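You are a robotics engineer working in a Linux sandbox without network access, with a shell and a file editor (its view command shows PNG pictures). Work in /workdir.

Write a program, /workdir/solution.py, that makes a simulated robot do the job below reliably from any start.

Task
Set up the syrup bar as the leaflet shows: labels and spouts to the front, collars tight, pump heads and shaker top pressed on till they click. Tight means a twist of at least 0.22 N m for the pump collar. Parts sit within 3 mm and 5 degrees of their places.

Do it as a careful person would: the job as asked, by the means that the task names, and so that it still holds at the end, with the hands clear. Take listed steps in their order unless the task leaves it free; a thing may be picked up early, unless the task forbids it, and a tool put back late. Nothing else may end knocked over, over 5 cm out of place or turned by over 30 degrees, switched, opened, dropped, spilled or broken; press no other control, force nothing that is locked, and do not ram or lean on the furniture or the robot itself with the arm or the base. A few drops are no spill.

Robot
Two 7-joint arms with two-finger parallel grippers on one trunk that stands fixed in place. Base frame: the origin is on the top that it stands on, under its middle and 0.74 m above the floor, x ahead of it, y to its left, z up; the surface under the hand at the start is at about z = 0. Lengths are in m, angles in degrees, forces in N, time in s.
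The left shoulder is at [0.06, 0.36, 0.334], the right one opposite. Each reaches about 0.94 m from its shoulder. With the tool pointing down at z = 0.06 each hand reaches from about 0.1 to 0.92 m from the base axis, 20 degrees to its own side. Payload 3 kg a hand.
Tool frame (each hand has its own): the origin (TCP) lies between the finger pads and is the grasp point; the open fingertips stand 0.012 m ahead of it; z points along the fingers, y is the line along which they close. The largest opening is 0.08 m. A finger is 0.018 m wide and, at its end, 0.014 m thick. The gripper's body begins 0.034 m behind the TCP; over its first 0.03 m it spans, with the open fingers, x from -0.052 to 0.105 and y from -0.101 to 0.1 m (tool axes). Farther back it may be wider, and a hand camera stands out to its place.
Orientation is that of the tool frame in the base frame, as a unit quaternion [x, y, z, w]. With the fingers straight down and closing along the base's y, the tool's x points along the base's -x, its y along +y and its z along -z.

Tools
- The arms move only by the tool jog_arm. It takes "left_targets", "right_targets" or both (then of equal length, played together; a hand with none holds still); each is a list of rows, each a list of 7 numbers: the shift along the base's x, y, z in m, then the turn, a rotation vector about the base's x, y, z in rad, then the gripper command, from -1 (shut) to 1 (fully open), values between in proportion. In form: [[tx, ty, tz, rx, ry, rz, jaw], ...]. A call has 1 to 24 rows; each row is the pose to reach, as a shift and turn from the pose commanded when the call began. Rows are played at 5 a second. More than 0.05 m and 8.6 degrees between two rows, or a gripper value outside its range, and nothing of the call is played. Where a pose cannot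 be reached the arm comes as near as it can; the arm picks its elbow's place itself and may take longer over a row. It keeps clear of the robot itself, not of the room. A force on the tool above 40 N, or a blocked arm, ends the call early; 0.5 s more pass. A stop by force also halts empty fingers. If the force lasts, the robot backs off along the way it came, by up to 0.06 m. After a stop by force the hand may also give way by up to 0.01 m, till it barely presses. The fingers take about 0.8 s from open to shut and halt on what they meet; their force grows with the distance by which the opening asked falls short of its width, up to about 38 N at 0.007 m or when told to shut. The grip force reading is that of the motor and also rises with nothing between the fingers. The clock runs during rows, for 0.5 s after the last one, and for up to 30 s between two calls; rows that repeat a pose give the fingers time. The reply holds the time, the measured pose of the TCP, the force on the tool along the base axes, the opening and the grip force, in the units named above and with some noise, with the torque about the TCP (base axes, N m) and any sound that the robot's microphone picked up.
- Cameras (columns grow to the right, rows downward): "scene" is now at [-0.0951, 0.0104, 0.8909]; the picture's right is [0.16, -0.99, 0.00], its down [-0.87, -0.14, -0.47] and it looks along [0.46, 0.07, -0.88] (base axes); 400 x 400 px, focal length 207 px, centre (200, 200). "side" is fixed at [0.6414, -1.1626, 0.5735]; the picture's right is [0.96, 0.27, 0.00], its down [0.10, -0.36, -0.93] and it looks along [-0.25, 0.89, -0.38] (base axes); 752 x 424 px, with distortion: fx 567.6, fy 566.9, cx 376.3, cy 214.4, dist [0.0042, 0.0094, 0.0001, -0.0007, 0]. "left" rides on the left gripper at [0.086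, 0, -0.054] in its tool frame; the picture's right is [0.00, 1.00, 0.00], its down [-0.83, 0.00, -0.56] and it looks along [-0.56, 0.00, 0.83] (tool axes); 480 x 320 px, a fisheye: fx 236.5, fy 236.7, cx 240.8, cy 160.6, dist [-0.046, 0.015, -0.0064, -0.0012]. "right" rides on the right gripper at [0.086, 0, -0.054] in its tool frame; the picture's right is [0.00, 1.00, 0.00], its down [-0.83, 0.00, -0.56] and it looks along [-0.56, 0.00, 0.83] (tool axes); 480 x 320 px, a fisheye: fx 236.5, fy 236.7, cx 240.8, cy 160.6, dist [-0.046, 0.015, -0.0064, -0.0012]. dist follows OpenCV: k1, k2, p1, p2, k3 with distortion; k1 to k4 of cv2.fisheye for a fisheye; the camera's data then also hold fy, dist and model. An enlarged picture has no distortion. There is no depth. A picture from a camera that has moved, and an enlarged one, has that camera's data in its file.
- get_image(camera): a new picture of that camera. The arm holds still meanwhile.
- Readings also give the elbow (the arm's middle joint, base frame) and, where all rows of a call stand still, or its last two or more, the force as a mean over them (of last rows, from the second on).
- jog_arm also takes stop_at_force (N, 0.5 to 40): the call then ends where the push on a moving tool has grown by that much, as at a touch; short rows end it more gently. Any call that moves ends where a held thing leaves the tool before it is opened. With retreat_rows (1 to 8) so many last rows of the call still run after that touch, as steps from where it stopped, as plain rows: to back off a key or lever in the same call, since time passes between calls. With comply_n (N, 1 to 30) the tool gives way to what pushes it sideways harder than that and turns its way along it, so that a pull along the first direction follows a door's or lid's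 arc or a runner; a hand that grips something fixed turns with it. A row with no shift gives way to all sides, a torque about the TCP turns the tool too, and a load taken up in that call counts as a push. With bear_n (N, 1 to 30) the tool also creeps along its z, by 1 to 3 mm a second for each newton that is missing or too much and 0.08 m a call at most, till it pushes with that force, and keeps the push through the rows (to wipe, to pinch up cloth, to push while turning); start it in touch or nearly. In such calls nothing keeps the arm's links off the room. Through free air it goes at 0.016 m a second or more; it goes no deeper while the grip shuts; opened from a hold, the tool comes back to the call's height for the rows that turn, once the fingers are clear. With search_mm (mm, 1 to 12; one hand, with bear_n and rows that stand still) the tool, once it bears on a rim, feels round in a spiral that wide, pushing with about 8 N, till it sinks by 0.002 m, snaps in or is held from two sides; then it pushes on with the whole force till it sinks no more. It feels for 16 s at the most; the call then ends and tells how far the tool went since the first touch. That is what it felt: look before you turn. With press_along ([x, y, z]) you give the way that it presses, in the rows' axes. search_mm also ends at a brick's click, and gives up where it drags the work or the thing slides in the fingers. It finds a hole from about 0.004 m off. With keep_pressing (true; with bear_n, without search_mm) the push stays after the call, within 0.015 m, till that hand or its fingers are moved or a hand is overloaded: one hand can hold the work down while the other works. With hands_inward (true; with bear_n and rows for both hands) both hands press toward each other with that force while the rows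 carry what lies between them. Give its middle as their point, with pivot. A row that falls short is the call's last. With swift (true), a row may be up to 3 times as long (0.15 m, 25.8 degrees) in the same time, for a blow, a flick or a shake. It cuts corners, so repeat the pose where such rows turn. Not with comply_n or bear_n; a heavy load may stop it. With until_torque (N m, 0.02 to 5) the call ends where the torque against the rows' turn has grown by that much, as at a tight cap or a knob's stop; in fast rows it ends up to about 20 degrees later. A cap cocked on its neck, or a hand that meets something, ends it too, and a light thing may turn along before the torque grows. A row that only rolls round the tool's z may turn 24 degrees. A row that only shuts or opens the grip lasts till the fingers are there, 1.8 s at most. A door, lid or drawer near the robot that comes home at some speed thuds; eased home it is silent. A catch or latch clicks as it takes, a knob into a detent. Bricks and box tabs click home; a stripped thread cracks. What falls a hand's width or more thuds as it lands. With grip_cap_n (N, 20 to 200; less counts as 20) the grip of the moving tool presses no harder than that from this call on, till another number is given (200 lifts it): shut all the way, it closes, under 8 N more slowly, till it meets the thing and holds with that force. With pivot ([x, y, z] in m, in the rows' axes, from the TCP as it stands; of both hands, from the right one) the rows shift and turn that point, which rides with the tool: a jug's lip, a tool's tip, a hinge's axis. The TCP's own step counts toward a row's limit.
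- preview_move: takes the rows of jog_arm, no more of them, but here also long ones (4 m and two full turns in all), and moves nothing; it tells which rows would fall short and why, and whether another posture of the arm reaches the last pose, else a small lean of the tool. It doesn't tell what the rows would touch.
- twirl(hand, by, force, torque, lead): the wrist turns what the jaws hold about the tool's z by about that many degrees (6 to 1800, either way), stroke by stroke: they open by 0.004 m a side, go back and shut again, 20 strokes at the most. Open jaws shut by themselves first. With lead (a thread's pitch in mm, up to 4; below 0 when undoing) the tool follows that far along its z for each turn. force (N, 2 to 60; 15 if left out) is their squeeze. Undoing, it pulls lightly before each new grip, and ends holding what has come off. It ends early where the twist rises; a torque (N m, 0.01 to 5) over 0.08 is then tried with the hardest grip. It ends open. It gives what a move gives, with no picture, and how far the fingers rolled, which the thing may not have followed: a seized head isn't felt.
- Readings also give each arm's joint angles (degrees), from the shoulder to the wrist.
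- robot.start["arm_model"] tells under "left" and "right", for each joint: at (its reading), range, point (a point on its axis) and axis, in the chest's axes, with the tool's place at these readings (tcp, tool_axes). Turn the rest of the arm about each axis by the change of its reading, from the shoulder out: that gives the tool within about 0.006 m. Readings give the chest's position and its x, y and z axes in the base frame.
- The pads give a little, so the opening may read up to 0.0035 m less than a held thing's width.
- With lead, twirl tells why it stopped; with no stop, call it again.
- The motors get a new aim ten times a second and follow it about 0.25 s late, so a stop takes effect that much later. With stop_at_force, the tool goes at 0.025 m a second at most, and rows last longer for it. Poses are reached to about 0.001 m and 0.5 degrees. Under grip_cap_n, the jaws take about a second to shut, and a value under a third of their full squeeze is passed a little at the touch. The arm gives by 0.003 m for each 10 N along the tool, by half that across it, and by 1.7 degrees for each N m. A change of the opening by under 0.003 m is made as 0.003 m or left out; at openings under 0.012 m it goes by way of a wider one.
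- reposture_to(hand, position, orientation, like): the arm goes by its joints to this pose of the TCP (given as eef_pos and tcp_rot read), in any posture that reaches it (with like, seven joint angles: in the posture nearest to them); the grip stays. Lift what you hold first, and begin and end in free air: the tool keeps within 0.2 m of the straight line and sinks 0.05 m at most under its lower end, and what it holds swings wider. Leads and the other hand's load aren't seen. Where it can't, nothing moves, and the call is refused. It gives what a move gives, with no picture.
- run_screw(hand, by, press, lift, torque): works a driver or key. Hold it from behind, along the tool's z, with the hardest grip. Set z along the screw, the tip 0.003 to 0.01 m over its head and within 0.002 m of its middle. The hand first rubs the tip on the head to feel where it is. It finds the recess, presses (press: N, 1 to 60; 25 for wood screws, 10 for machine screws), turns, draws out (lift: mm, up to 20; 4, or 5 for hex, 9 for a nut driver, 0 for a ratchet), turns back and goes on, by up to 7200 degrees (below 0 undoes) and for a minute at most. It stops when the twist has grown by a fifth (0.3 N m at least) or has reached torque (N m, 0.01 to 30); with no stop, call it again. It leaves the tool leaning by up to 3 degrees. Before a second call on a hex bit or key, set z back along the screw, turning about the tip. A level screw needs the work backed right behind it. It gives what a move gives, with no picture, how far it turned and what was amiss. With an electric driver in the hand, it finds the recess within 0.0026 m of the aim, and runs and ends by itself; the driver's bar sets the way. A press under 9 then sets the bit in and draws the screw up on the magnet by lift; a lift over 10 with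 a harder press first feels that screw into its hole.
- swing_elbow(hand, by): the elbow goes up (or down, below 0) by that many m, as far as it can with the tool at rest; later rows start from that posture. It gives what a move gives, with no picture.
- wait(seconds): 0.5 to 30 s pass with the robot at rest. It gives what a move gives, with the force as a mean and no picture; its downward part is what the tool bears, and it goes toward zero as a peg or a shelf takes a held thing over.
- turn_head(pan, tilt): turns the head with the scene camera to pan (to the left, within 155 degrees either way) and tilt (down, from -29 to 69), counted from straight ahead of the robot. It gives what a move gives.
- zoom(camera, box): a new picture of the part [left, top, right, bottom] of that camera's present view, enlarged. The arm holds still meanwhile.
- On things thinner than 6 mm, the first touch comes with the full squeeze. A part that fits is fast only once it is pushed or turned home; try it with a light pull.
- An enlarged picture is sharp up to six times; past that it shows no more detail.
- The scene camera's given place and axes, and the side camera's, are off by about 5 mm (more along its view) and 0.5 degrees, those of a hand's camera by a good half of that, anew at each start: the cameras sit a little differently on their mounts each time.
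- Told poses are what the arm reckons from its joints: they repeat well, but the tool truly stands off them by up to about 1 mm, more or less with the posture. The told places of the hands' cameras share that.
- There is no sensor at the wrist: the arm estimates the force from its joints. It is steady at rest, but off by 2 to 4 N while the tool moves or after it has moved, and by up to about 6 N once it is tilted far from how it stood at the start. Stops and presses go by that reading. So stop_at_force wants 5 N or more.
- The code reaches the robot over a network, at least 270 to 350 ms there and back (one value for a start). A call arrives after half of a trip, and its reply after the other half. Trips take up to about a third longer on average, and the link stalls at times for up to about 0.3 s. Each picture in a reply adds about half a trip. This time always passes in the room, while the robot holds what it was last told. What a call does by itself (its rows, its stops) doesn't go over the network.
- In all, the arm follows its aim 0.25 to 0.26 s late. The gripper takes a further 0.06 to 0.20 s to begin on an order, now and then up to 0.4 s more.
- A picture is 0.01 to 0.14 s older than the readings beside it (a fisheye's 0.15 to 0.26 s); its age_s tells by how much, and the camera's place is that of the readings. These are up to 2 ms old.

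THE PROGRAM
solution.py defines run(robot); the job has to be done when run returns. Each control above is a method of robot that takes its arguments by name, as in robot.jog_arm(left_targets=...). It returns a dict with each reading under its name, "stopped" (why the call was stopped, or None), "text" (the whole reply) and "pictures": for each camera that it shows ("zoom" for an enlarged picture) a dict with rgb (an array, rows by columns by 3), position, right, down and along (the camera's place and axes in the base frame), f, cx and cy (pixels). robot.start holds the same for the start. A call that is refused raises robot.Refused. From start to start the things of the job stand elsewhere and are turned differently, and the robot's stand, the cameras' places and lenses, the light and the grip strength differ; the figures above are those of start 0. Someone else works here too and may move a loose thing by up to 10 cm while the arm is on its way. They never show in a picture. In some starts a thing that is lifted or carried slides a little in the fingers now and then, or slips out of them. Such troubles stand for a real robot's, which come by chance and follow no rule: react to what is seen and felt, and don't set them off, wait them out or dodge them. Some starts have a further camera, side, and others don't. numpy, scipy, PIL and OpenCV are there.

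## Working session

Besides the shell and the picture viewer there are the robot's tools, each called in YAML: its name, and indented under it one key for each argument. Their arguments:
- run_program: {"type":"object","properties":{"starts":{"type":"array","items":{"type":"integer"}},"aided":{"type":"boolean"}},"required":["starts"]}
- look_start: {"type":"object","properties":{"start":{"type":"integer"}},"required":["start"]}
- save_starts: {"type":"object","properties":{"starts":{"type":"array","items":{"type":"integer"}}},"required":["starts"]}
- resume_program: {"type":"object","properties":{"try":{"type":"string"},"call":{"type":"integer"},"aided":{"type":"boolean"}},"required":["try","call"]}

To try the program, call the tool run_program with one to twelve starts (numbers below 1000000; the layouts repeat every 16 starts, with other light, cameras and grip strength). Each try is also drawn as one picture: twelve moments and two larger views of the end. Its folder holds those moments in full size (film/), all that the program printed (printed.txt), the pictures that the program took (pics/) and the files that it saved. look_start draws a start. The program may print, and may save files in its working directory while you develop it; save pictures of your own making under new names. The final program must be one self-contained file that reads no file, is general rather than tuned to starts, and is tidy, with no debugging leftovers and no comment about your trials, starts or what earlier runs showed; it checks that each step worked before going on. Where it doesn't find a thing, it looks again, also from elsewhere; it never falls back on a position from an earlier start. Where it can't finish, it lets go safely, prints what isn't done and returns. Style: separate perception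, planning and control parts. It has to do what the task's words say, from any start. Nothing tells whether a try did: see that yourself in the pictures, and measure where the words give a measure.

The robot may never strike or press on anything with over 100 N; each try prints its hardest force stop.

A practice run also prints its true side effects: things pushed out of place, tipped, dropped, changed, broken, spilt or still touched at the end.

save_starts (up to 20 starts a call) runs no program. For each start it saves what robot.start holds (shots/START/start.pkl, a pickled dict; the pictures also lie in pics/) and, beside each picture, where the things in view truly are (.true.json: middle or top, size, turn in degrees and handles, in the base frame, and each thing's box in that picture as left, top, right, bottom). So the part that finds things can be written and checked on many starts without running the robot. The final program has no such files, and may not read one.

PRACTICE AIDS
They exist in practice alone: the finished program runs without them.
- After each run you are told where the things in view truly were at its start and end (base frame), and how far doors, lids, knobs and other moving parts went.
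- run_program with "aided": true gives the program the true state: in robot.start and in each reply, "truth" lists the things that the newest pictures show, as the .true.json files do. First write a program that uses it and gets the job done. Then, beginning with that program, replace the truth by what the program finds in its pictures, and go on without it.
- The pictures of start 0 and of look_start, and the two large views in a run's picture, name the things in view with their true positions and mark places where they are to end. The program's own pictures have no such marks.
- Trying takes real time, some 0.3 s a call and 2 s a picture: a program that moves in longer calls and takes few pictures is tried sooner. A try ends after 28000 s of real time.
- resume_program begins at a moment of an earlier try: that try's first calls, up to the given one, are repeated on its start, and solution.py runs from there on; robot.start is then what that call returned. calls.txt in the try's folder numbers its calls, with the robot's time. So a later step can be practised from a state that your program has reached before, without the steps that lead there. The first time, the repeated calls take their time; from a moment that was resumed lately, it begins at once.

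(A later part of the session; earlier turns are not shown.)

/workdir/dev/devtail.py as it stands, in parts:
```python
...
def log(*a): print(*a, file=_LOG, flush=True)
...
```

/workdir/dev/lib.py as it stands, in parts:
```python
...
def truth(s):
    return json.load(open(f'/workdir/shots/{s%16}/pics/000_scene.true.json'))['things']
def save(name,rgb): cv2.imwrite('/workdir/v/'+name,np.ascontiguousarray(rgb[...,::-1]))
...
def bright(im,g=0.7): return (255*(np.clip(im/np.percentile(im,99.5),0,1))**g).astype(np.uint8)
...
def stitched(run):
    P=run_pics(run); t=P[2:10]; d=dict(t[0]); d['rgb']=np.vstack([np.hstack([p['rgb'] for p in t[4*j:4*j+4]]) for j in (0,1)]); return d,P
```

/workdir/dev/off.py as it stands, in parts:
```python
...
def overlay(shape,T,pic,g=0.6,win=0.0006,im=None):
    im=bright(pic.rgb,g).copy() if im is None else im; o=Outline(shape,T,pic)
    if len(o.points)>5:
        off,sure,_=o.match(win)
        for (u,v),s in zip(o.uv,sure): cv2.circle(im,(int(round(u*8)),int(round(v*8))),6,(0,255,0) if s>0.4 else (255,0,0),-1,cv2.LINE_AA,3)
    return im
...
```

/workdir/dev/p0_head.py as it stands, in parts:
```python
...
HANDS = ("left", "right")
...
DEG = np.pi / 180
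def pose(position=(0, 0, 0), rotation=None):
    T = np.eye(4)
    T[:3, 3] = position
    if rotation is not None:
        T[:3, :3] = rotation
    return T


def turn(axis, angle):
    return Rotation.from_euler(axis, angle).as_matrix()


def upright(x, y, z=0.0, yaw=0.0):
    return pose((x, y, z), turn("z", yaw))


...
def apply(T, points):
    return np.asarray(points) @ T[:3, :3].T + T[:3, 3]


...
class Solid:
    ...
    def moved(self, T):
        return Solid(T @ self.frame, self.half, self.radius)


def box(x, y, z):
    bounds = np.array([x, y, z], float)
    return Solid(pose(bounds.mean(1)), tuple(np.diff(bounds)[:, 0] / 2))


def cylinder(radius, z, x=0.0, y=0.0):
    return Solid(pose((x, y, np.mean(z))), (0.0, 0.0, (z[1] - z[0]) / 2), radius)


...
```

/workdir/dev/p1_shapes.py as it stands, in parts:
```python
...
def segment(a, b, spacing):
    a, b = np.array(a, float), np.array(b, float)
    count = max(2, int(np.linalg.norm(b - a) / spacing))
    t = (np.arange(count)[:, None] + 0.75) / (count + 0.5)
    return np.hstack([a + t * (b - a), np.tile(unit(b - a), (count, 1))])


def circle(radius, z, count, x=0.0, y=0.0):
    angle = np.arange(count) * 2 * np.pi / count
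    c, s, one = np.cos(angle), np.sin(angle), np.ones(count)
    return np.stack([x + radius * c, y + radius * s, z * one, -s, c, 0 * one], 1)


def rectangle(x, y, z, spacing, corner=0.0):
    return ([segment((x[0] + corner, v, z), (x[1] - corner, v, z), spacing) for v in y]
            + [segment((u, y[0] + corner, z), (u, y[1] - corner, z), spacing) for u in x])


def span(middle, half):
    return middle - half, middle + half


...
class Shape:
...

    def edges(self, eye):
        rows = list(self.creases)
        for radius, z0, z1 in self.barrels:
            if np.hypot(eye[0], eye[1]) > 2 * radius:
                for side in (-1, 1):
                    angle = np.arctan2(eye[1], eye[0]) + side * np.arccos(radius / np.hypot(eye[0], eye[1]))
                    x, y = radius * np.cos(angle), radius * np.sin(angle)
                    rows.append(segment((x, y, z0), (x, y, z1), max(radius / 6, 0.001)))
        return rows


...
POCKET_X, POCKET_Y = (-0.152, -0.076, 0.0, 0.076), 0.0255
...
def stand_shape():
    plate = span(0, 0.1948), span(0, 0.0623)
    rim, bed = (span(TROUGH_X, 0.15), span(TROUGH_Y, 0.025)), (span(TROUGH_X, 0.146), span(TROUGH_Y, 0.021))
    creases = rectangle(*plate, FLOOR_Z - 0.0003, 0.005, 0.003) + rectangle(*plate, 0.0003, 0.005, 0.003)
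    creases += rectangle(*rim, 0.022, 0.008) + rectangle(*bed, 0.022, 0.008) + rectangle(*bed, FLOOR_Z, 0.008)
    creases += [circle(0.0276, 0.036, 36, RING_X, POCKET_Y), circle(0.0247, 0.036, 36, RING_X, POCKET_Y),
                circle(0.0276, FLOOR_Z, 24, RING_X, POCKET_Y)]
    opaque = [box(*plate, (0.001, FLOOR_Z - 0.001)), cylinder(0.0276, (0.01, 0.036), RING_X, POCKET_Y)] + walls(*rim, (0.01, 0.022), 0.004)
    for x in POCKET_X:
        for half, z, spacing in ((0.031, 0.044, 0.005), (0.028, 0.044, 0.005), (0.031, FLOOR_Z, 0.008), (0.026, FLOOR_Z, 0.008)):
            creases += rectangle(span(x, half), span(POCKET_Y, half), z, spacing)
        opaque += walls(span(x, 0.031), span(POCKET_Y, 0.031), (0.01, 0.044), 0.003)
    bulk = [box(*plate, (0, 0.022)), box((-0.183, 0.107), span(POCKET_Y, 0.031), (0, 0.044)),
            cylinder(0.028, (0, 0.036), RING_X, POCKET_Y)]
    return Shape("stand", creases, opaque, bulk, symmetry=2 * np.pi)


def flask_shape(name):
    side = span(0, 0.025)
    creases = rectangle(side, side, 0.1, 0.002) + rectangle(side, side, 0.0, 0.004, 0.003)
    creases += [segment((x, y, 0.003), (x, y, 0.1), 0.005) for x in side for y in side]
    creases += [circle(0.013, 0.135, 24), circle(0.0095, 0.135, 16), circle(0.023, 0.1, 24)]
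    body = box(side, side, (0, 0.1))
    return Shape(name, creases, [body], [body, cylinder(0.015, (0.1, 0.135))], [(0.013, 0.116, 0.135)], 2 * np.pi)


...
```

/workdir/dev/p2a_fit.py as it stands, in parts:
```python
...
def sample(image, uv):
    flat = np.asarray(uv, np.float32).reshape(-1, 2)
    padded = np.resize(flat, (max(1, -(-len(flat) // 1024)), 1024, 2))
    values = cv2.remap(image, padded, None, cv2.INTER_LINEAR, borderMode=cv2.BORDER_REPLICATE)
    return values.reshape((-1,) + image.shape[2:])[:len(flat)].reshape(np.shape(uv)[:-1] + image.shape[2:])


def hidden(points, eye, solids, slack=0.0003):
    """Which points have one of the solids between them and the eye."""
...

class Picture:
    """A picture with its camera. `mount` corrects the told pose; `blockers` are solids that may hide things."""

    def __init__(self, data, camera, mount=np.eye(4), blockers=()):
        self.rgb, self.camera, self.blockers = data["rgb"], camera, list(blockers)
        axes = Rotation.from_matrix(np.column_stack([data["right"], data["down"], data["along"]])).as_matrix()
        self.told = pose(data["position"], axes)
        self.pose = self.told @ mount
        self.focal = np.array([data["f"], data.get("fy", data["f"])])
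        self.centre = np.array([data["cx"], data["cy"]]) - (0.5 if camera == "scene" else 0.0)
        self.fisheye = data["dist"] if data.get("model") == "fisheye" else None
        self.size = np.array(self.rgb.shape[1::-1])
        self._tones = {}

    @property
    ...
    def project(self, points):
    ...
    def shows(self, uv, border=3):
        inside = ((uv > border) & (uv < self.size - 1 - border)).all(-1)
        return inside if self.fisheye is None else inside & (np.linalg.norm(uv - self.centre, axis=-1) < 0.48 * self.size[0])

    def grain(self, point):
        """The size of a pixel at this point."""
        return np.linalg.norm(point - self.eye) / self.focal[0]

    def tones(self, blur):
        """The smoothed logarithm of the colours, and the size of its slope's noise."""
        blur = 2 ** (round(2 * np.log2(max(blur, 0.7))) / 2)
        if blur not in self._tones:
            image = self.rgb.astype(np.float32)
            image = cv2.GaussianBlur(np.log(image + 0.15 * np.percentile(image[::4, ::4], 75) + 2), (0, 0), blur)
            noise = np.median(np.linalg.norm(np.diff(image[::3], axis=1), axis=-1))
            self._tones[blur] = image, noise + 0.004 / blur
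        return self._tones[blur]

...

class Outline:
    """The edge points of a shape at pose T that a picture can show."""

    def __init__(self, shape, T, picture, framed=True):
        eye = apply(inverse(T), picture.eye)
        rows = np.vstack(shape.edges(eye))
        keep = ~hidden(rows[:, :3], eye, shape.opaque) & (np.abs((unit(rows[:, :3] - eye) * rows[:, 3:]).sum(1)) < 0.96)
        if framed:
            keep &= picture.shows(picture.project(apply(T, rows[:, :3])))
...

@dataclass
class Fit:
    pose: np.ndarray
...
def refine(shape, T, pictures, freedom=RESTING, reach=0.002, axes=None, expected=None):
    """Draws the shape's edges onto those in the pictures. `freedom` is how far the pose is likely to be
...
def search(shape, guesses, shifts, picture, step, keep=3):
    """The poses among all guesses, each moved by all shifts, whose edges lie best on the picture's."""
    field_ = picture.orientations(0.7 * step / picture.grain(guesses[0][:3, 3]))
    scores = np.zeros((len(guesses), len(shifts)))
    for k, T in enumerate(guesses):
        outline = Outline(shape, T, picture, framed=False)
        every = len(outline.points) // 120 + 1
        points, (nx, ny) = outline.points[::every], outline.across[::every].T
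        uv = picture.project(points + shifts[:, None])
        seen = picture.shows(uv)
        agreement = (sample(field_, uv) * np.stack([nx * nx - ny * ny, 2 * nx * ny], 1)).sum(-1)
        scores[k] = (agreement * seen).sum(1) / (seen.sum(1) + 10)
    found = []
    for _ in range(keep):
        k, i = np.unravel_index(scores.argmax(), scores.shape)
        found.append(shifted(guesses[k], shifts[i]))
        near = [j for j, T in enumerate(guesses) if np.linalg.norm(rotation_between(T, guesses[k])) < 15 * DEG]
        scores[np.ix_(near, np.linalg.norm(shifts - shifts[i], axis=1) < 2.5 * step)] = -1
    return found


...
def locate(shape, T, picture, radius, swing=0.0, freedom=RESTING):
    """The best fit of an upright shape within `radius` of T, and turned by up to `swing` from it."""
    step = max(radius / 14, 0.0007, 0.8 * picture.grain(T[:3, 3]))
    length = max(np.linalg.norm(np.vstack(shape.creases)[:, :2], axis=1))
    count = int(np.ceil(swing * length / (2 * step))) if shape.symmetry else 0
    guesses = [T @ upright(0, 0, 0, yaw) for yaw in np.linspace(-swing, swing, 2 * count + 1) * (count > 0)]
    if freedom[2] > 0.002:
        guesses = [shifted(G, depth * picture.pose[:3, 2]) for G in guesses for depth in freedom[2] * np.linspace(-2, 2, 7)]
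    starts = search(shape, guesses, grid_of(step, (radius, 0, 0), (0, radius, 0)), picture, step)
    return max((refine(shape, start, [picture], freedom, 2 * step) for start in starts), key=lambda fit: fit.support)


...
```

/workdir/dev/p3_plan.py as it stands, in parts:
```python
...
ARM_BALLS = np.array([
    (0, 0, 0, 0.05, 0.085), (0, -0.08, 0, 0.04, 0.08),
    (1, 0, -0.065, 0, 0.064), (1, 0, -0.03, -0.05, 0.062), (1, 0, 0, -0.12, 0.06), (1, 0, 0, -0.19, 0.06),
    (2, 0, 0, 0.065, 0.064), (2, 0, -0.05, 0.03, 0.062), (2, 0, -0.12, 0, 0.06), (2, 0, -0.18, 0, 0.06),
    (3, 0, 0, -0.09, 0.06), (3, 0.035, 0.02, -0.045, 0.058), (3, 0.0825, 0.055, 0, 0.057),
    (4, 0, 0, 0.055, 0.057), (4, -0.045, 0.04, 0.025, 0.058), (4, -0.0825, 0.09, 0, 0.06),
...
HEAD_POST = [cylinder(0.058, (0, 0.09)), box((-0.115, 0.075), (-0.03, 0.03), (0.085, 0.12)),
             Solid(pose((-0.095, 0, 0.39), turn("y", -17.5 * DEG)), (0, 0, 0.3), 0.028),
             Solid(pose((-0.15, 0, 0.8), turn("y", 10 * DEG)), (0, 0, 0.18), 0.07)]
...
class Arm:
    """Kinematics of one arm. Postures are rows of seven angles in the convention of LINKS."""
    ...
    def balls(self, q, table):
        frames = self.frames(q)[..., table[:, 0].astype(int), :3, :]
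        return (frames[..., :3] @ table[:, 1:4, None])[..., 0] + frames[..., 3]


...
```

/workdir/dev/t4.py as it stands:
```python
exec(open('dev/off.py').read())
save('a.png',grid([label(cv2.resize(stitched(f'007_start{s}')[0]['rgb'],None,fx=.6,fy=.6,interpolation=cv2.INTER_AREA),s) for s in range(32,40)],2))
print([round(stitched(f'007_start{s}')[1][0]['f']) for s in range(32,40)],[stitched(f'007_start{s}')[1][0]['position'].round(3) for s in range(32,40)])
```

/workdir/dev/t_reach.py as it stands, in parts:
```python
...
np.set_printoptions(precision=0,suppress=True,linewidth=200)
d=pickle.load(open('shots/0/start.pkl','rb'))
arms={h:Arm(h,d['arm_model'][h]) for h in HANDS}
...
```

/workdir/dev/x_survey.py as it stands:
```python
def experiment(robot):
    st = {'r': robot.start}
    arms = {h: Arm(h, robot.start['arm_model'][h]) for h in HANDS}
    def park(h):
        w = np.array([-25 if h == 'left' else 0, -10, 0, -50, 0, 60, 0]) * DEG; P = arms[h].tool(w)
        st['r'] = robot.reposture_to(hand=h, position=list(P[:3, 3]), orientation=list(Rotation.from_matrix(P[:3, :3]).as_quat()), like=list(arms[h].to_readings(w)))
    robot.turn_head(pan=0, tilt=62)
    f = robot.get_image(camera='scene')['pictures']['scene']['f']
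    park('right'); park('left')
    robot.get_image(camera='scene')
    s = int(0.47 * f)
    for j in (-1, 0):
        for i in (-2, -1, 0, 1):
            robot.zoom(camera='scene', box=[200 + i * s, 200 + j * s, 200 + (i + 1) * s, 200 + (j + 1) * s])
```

View /workdir/v/a.png

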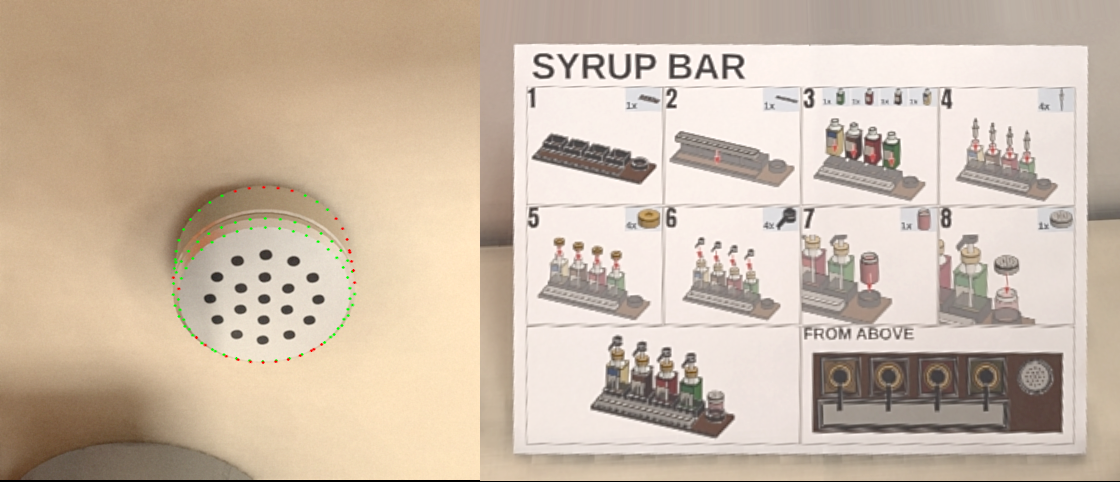

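```bash
cd /workdir; export OMP_NUM_THREADS=1 OPENBLAS_NUM_THREADS=1; python3 - <<'E'
s=open('dev/p1_shapes.py').read()
i=s.index('@dataclass\nclass Shape'); j=s.index('    def edges(self')
s=s[:i]+'''@dataclass(eq=False)
class Shape:
    """`creases` are rows of edge points with their tangents and `barrels` (radius, z0, z1) the round parts whose
    outline is seen. `opaque` solids hide what lies behind them and `bulk` is kept clear of. `lid` is the height of
    the level face that is looked for, and the edges repeat after a turn by `symmetry` (0 for any turn)."""
    name: str
    creases: list
    opaque: list
    bulk: list
    barrels: list = field(default_factory=list)
    lid: float = 0.0
    symmetry: float = 0.0

    @property
    def radius(self):
        return np.linalg.norm(np.vstack(self.creases)[:, :2], axis=1).max()

'''+s[j:]
s=s.replace('return Shape("stand", creases, opaque, bulk, symmetry=2 * np.pi)','return Shape("stand", creases, opaque, bulk, lid=0.044, symmetry=2 * np.pi)')
i=s.index('def flask_shape')
s=s[:i]+'''def flask_shape():
    side = span(0, 0.0245)
    creases = rectangle(side, side, 0.103, 0.002) + rectangle(span(0, 0.025), span(0, 0.025), 0.0, 0.004, 0.003)
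    creases += [segment((x, y, 0.003), (x, y, 0.098), 0.005) for x in side for y in side]
    creases += [circle(0.0135, 0.1346, 16), circle(0.0096, 0.1346, 12), circle(0.0232, 0.103, 32)]
    body = box(side, side, (0.001, 0.103))
    return Shape("flask", creases, [body], [body, cylinder(0.015, (0.1, 0.135))], [(0.0135, 0.12, 0.134)], 0.103, np.pi / 2)


def round_shape(name, steps, rings, lid):
    """A turned part from its steps (radius, z0, z1) and its visible rings (radius, z)."""
    solids = [cylinder(radius, (z0, z1)) for radius, z0, z1 in steps]
    return Shape(name, [circle(radius, z, int(16 + 1800 * radius)) for radius, z in rings], solids, solids, steps, lid)


def head_shape():
    body = round_shape("pump head", [(0.014, 0, 0.0188)], [(0.014, 0.0188), (0.012, 0.0209), (0.014, 0.0)], 0.02)
    spout = [segment((x, -0.015, z), (x, -0.055, z), 0.002) for x in span(0, 0.004) for z in (0.019, 0.012)]
    tip = segment((-0.004, -0.0549, 0.019), (0.004, -0.0549, 0.019), 0.0015)
    solids = body.bulk + [box(span(0, 0.004), (-0.055, -0.01), (0.012, 0.019))]
    return replace(body, creases=body.creases + spout + [tip], opaque=solids, bulk=solids, symmetry=2 * np.pi)


def top_shape():
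    body = round_shape("shaker top", [(0.0232, 0.0, 0.0141)], [(0.0232, 0.0), (0.0231, 0.0141), (0.0217, 0.016)], 0.016)
    dots = [circle(0.0015, 0.016, 8, *middle[:2]) for radius, count in ((0, 1), (0.00687, 6), (0.01371, 12))
            for middle in circle(radius, 0, count)]
    return replace(body, creases=body.creases + dots, symmetry=np.pi / 3)


def trough_shape():
    x, y = span(0, 0.145), span(0, 0.02)
    creases = (rectangle(x, y, 0.0195, 0.002, 0.006) + rectangle(span(0, 0.1435), span(0, 0.0185), 0.0198, 0.002, 0.006)
               + rectangle(x, y, 0.001, 0.004, 0.006))
    creases = [rows[::3] if len(rows) > 30 else rows for rows in creases]
    return Shape("drip trough", creases, [box(x, y, (0, 0.0195))], [box(x, y, (0, 0.02))], lid=0.02, symmetry=np.pi)


def rack_shape():
    x, y = span(0, 0.109), span(0, 0.0217)
    creases = rectangle(x, y, RACK_Z, 0.004) + [circle(0.0136, RACK_Z + 0.0015, 16, hole) for hole in RACK_HOLES]
    return Shape("rack", creases, [box(x, y, (RACK_Z - 0.012, RACK_Z))], [box(x, span(0, 0.031), (0, RACK_Z))],
                 lid=RACK_Z, symmetry=np.pi)


def leaflet_shape():
    lean = pose(rotation=turn("x", 60 * DEG))
    flat = rectangle(span(0, 0.214), (0, 0.306), 0, 0.008) + rectangle((0.009, 0.197), (0.015, 0.075), 0, 0.005)
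    creases = [np.hstack([apply(lean, rows[:, :3]), apply(lean, rows[:, 3:])]) for rows in flat]
    bulk = [box(span(0, 0.214), (0, 0.306), (-0.02, 0)).moved(lean), box(span(0, 0.214), (0.12, 0.2), (0, 0.2))]
    return Shape("leaflet", creases, bulk[:1], bulk, symmetry=2 * np.pi)


RACK_Z, RACK_HOLES = 0.122, (-0.078, -0.026, 0.026, 0.078)
STAND, TROUGH, FLASK, HEAD, TOP = stand_shape(), trough_shape(), flask_shape(), head_shape(), top_shape()
RACK, LEAFLET = rack_shape(), leaflet_shape()
PUMP = round_shape("pump", [(0.0025, 0.0, 0.075), (0.0085, 0.088, 0.116), (0.0136, 0.116, 0.1175), (0.006, 0.1175, 0.145),
                            (0.004, 0.146, 0.155)], [(0.0136, 0.1175), (0.006, 0.145), (0.004, 0.155), (0.003, 0.156)], 0.1175)
COLLAR = round_shape("pump collar", [(0.0184, 0.0, 0.013)], [(0.0177, 0.0171), (0.0065, 0.0171), (0.0182, 0.0)], 0.017)
COLLAR.opaque = COLLAR.bulk = COLLAR.bulk + [cylinder(0.0177, (0.013, 0.0171))]
SHAKER = round_shape("sprinkle shaker", [(0.022, 0.002, 0.053)], [(0.022, 0.0), (0.022, 0.053), (0.0189, 0.0675), (0.0166, 0.0675)], 0.053)
SHAKER.bulk = SHAKER.bulk + [cylinder(0.019, (0.053, 0.068))]
'''
open('dev/p1_shapes.py','w').write(s)
s=open('dev/p2a_fit.py').read()
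old=s[s.index('    def tones(self, blur):'):s.index('class Outline')]
new='''    def tones(self, blur):
        blur = 2 ** (round(2 * np.log2(max(blur, 0.7))) / 2)
        if blur not in self._tones:
            self._tones[blur] = smoothed(self.logarithm, blur)
        return self._tones[blur]


'''
s=s.replace(old,new)
s=s.replace("        self._tones = {}\n","        self.logarithm = np.log(self.rgb + np.float32(0.15 * np.percentile(self.rgb[::4, ::4], 75) + 2))\n        self._tones = {}\n")
s=s.replace('class Picture:','''def smoothed(image, blur):
    """The blurred image, and the size of its slope's noise."""
    image = cv2.GaussianBlur(image, (0, 0), blur)
    return image, np.median(np.linalg.norm(np.diff(image[::3], axis=1), axis=-1)) + 0.004 / blur


def orientations(image, noise, blur):
    """For each pixel, twice the direction across an edge, as a vector that is as long as the edge is clear."""
    gx, gy = (cv2.Sobel(image, cv2.CV_32F, *order, scale=1 / 8) for order in ((1, 0), (0, 1)))
    xx, yy, xy = (gx * gx).sum(-1), (gy * gy).sum(-1), (gx * gy).sum(-1)
    window = 2 * int(blur + 0.5) + 1
    scale = cv2.dilate(xx + yy, np.ones((window, window))) + (2.5 * noise) ** 2
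    return np.dstack([(xx - yy) / scale, 2 * xy / scale]).astype(np.float32)


class Picture:''')
s=s.replace("    field_ = picture.orientations(0.7 * step / picture.grain(guesses[0][:3, 3]))\n","    blur = 0.7 * step / picture.grain(guesses[0][:3, 3])\n    edges = orientations(*picture.tones(blur), blur)\n").replace("sample(field_, uv)","sample(edges, uv)")
s=s.replace("    length = max(np.linalg.norm(np.vstack(shape.creases)[:, :2], axis=1))\n    count = int(np.ceil(swing * length / (2 * step))) if shape.symmetry else 0\n","    swing = min(swing, shape.symmetry / 2)\n    count = int(np.ceil(swing * shape.radius / (2 * step)))\n")
open('dev/p2a_fit.py','w').write(s)
E
cat > dev/p2b_find.py <<'E'


# ======================================================================================================
# Perception, part 2: finding the things on the table
# ======================================================================================================

TABLE_AREA = np.array([[-0.02, 0.78], [-0.85, 0.85]])


def plan_view(picture, z, step, area):
    """The picture's colours on a level grid at height z, the grid's points, and which of them it shows."""
    x, y = (np.arange(low, high, step) for low, high in area)
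    points = np.stack([*np.meshgrid(x, y), np.full((len(y), len(x)), z)], -1)
    uv = picture.project(points)
    shown = picture.shows(uv)
    coarse = points[::4, ::4]
    covered = hidden(coarse.reshape(-1, 3), picture.eye, picture.blockers).reshape(coarse.shape[:2])
    shown &= ~np.repeat(np.repeat(covered, 4, 0), 4, 1)[:len(y), :len(x)]
    blur = 0.4 * step / picture.grain(points.mean((0, 1)))
    return sample(picture.tones(blur)[0], uv), points, shown


def lid_matches(shape, picture, area, count):
    """Upright poses within the area at which the picture's edges look most like the shape's lid."""
    step = max(np.clip(shape.radius / 30, 0.0008, 0.003), picture.grain(np.r_[area.mean(1), 0]))
    colours, points, shown = plan_view(picture, shape.lid, step, area + [-shape.radius, shape.radius])
    image = cv2.GaussianBlur(colours, (0, 0), 0.6)
    noise = np.median(np.linalg.norm(np.diff(image, axis=1), axis=-1)[shown[:, 1:]]) + 0.004
    edges = cv2.GaussianBlur(orientations(image, noise, 1) * shown[..., None], (0, 0), 0.6)
    rows = np.vstack(shape.creases)
    rows = rows[np.abs(rows[:, 2] - shape.lid) < 0.0025]
    half = int(shape.radius / step) + 1
    best, best_yaw = np.full(shown.shape, -1, np.float32), np.zeros(shown.shape)
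    for yaw in np.linspace(0, shape.symmetry, int(shape.symmetry * half / 2.5) + 1, endpoint=False):
        place, along = (np.c_[rows[:, k] + 1j * rows[:, k + 1]][:, 0] * np.exp(1j * yaw) for k in (0, 3))
        template = np.zeros((2 * half + 1, 2 * half + 1, 2), np.float32)
        cells = tuple(np.round(v / step).astype(int) + half for v in (place.imag, place.real))
        np.add.at(template, cells, -np.c_[(along ** 2).real, (along ** 2).imag] / len(rows))
        score = np.pad(cv2.matchTemplate(edges, template, cv2.TM_CCORR), half, constant_values=-1)
        best_yaw[score > best], best = yaw, np.maximum(best, score)
    found = []
    for _ in range(count):
        cell = np.unravel_index(best.argmax(), best.shape)
        found.append((best[cell], upright(*points[cell][:2], 0, best_yaw[cell])))
        cv2.circle(best, (int(cell[1]), int(cell[0])), int(min(shape.radius, 0.025) / step), -1, -1)
    return found
E
cat > dev/t5.py <<'E'
exec(open('dev/off.py').read())
def robot_blockers(run):
    st=pickle.load(open('shots/0/start.pkl','rb')); out=list(HEAD_POST[:2])
    for h in HANDS:
        a=Arm(h,st['arm_model'][h]); q=np.array([-25 if h=='left' else 0,-10,0,-50,0,60,0])*DEG
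        for c,r in zip(a.balls(q,ARM_BALLS),ARM_BALLS[:,4]): out.append(cylinder(r,span(c[2],0.6*r),*c[:2]))
    return out
if __name__=='__main__':
  B=robot_blockers(0)
  for s in range(32,40):
    d,P=stitched(f'007_start{s}'); p=Picture(d,'scene',blockers=B); im=bright(p.rgb).copy(); print(s)
    for sh,n in ((STAND,1),(RACK,1),(TROUGH,1),(FLASK,4),(SHAKER,1),(HEAD,4),(COLLAR,4),(TOP,1)):
        t=time.time(); L=lid_matches(sh,p,TABLE_AREA,n+3); t=time.time()-t; F=[refine(sh,T,[p],reach=0.003) for _,T in L]
        print('  ',sh.name[:12].ljust(12),f'{t:.1f}s',' '.join(f'{a:.2f}/{f.support:.2f}({T[0,3]*100:.0f},{T[1,3]*100:.0f})' for (a,T),f in zip(L,F)))
        for f in F[:n]: overlay(sh,f.pose,p,im=im,win=0.0015)
    if s==33: save('a.png',im); break
E
python3 dev/t5.py
```

```text
32
   stand        4.2s 0.50/0.47(43,4) 0.47/0.29(49,11) 0.40/0.34(49,4) 0.39/0.36(43,-4)
   rack         1.1s 0.41/0.65(49,-33) 0.40/0.53(34,10) 0.37/0.45(34,5) 0.36/0.41(29,3)
   drip trough  1.8s 0.56/0.37(40,8) 0.56/0.54(31,6) 0.50/0.38(77,-38) 0.47/0.42(77,-49)
   flask        3.5s 0.49/0.71(34,31) 0.48/0.73(10,21) 0.46/0.41(42,11) 0.46/0.42(42,4) 0.45/0.74(32,56) 0.42/0.73(61,30) 0.41/0.34(42,-4)
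   sprinkle sha 1.3s 0.60/0.49(45,-11) 0.53/0.30(24,-29) 0.52/0.33(17,-28) 0.49/0.29(19,-16)
   pump head    4.8s 0.50/0.81(37,-40) 0.47/0.84(36,-20) 0.44/0.81(17,25) 0.43/0.75(24,23) 0.39/0.45(61,-17) 0.36/0.64(70,15) 0.34/0.45(69,33)
   pump collar  1.4s 0.71/0.83(21,-17) 0.70/0.83(26,-30) 0.68/0.85(18,-30) 0.40/0.60(62,-9) 0.38/0.56(62,-5) 0.34/0.46(46,-11) 0.33/0.45(61,-17)
   shaker top   2.1s 0.48/0.75(12,-4) 0.23/0.32(18,-29) 0.22/0.43(47,-12) 0.22/0.32(21,-17)
33
   stand        3.0s 0.53/0.53(38,-16) 0.50/0.43(43,-9) 0.46/0.42(43,-16) 0.44/0.48(39,-24)
   rack         0.9s 0.42/0.83(50,-51) 0.41/0.60(29,-13) 0.41/0.41(29,-8) 0.38/0.47(24,-10)
   drip trough  1.3s 0.59/0.41(35,-13) 0.56/0.47(26,-10) 0.47/0.36(29,-10) 0.46/0.35(29,-8)
   flask        2.8s 0.47/0.62(19,-1) 0.45/0.66(48,29) 0.44/0.38(36,-14) 0.43/0.45(37,-1) 0.43/0.43(37,-8) 0.43/0.57(11,22) 0.42/0.41(37,-22)
   sprinkle sha 1.0s 0.56/0.44(40,-31) 0.43/0.42(51,11) 0.42/0.38(15,-26) 0.41/0.21(34,-58)
   pump head    3.6s 0.45/0.71(35,-50) 0.43/0.76(23,18) 0.41/0.65(31,-40) 0.40/0.75(30,11) 0.36/0.34(58,-30) 0.33/0.45(26,2) 0.33/0.60(65,1)
   pump collar  1.1s 0.64/0.82(37,-61) 0.53/0.78(19,-34) 0.34/0.34(22,18) 0.33/0.45(42,-31) 0.33/0.49(58,-29) 0.33/0.36(22,-1) 0.31/0.36(30,11)
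   shaker top   1.8s 0.39/0.73(17,-27) 0.21/0.44(42,-32) 0.18/0.33(36,-61) 0.16/0.32(42,-24)
```

```bash
cd /workdir; export OMP_NUM_THREADS=1 OPENBLAS_NUM_THREADS=1; cat > dev/t6.py <<'E'
exec(open('dev/t5.py').read().split("if __name__")[0])
B=robot_blockers(0)
def ring(r,z,n=12): return circle(r,z,n)[:,:3]
cores={'stand':np.array([(x+dx,POCKET_Y+dy,.044) for x in POCKET_X for dx in (-.029,0,.029) for dy in (-.029,0,.029)]),
 'flask':np.array([(x,y,z) for x in (-.02,.02) for y in (-.02,.02) for z in (.04,.06,.08,.09,.1)]),
 'flasktop':np.array([(x,y,.103) for x in (-.021,.021) for y in (-.021,.021)]),
 'shaker':np.vstack([ring(.006,.053),ring(.012,.053),ring(.018,.053)]),'collar':ring(.012,.017),'head':ring(.007,.02),'rack':np.array([(x,y,.122) for x in (-.1,-.052,0,.052,.1) for y in (-.015,0,.015)]),
 'trough':np.array([(x,y,.02) for x in np.linspace(-.13,.13,9) for y in (-.01,0,.01)])}
R={}
for s in range(32,40):
    d,P=stitched(f'007_start{s}'); p=Picture(d,'scene',blockers=B); tr=truth(s)
    col,pts,shown=plan_view(p,0,.004,np.array([[.05,.55],[-.5,.45]])); base=np.median(col[shown],0)
    pumps=[t for t in tr if t['name']=='pump']
    for t in tr+[dict(name='rack',centre=np.mean([q['centre'] for q in pumps],0),yaw=pumps[0]['yaw'])]:
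        n=t['name']; T=upright(*t['centre'][:2],0,t['yaw']*DEG)
        if n=='pump': continue
        sh,key={'syrup stand':(STAND,'stand'),'drip trough':(TROUGH,'trough'),'sprinkle shaker':(SHAKER,'shaker'),'pump collar':(COLLAR,'collar'),'pump head':(HEAD,'head'),'rack':(RACK,'rack')}.get(n,(FLASK,'flask'))
        if sh is HEAD: T=T@pose((0,.0205,0))
        if hidden(apply(T,[[0,0,sh.lid]]),p.eye,B)[0]: continue
        f=locate(sh,T,p,.02,1*DEG)
        for k in [key]+(['flasktop'] if key=='flask' else []):
            c=sample(p.tones(1)[0],p.project(apply(f.pose,cores[k])))-base; c=np.median(np.c_[c.mean(1),c[:,0]-c[:,1],c[:,2]-c[:,1]],0)
            R.setdefault((k,n[:5]),[]).append(np.r_[c,f.support,np.linalg.norm(f.pose[:2,3]-T[:2,3])*100])
for k,v in sorted(R.items()): v=np.array(v); print(k,len(v),'mean',v.mean(0),'min',v.min(0),'max',v.max(0))
E
python3 dev/t6.py
```

```text
('collar', 'pump ') 17 mean [-0.22  0.12 -0.56  0.85  0.77] min [-0.44  0.08 -0.57  0.78  0.09] max [ 0.07  0.14 -0.52  0.92  1.14]
('flask', 'cake ') 8 mean [ 0.02  0.   -0.19  0.66  0.89] min [-0.22 -0.02 -0.2   0.57  0.25] max [ 0.14  0.03 -0.17  0.72  1.72]
('flask', 'choco') 7 mean [-0.84  0.07  0.03  0.68  0.84] min [-0.99  0.05 -0.01  0.6   0.34] max [-0.74  0.11  0.05  0.82  1.44]
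('flask', 'mint ') 7 mean [-0.49 -0.39 -0.27  0.68  0.84] min [-0.65 -0.46 -0.31  0.58  0.34] max [-0.44 -0.35 -0.21  0.74  1.48]
('flask', 'raspb') 8 mean [-0.72  0.53  0.13  0.69  0.95] min [-0.89  0.41  0.11  0.59  0.39] max [-0.6   0.61  0.16  0.76  1.78]
('flasktop', 'cake ') 8 mean [ 0.15  0.   -0.19  0.66  0.89] min [-0.18 -0.02 -0.22  0.57  0.25] max [ 0.23  0.05 -0.18  0.72  1.72]
('flasktop', 'choco') 7 mean [-0.92  0.16  0.02  0.68  0.84] min [-1.15  0.08 -0.09  0.6   0.34] max [-0.82  0.36  0.06  0.82  1.44]
('flasktop', 'mint ') 7 mean [-0.49 -0.53 -0.4   0.68  0.84] min [-0.66 -0.62 -0.46  0.58  0.34] max [-0.43 -0.42 -0.36  0.74  1.48]
('flasktop', 'raspb') 8 mean [-0.78  0.73  0.17  0.69  0.95] min [-1.06  0.58  0.15  0.59  0.39] max [-0.58  0.95  0.19  0.76  1.78]
('head', 'pump ') 16 mean [-0.77 -0.1   0.17  0.79  0.83] min [-0.85 -0.12  0.15  0.66  0.11] max [-0.69 -0.09  0.18  0.89  1.34]
('rack', 'rack') 8 mean [-0.12  0.12 -0.17  0.79  0.88] min [-0.19  0.11 -0.17  0.64  0.27] max [-0.03  0.14 -0.15  0.87  1.43]
('shaker', 'sprin') 8 mean [-0.07  0.23  0.14  0.62  0.88] min [-0.26  0.17  0.12  0.58  0.17] max [0.02 0.26 0.16 0.68 1.75]
('stand', 'syrup') 8 mean [-0.85 -0.05  0.13  0.63  0.81] min [-0.93 -0.08  0.09  0.51  0.4 ] max [-0.8  -0.02  0.14  0.75  1.16]
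('trough', 'drip ') 8 mean [ 0.1  -0.08  0.13  0.59  1.14] min [-0.16 -0.12  0.1   0.55  0.59] max [ 0.38 -0.04  0.15  0.64  2.01]
```

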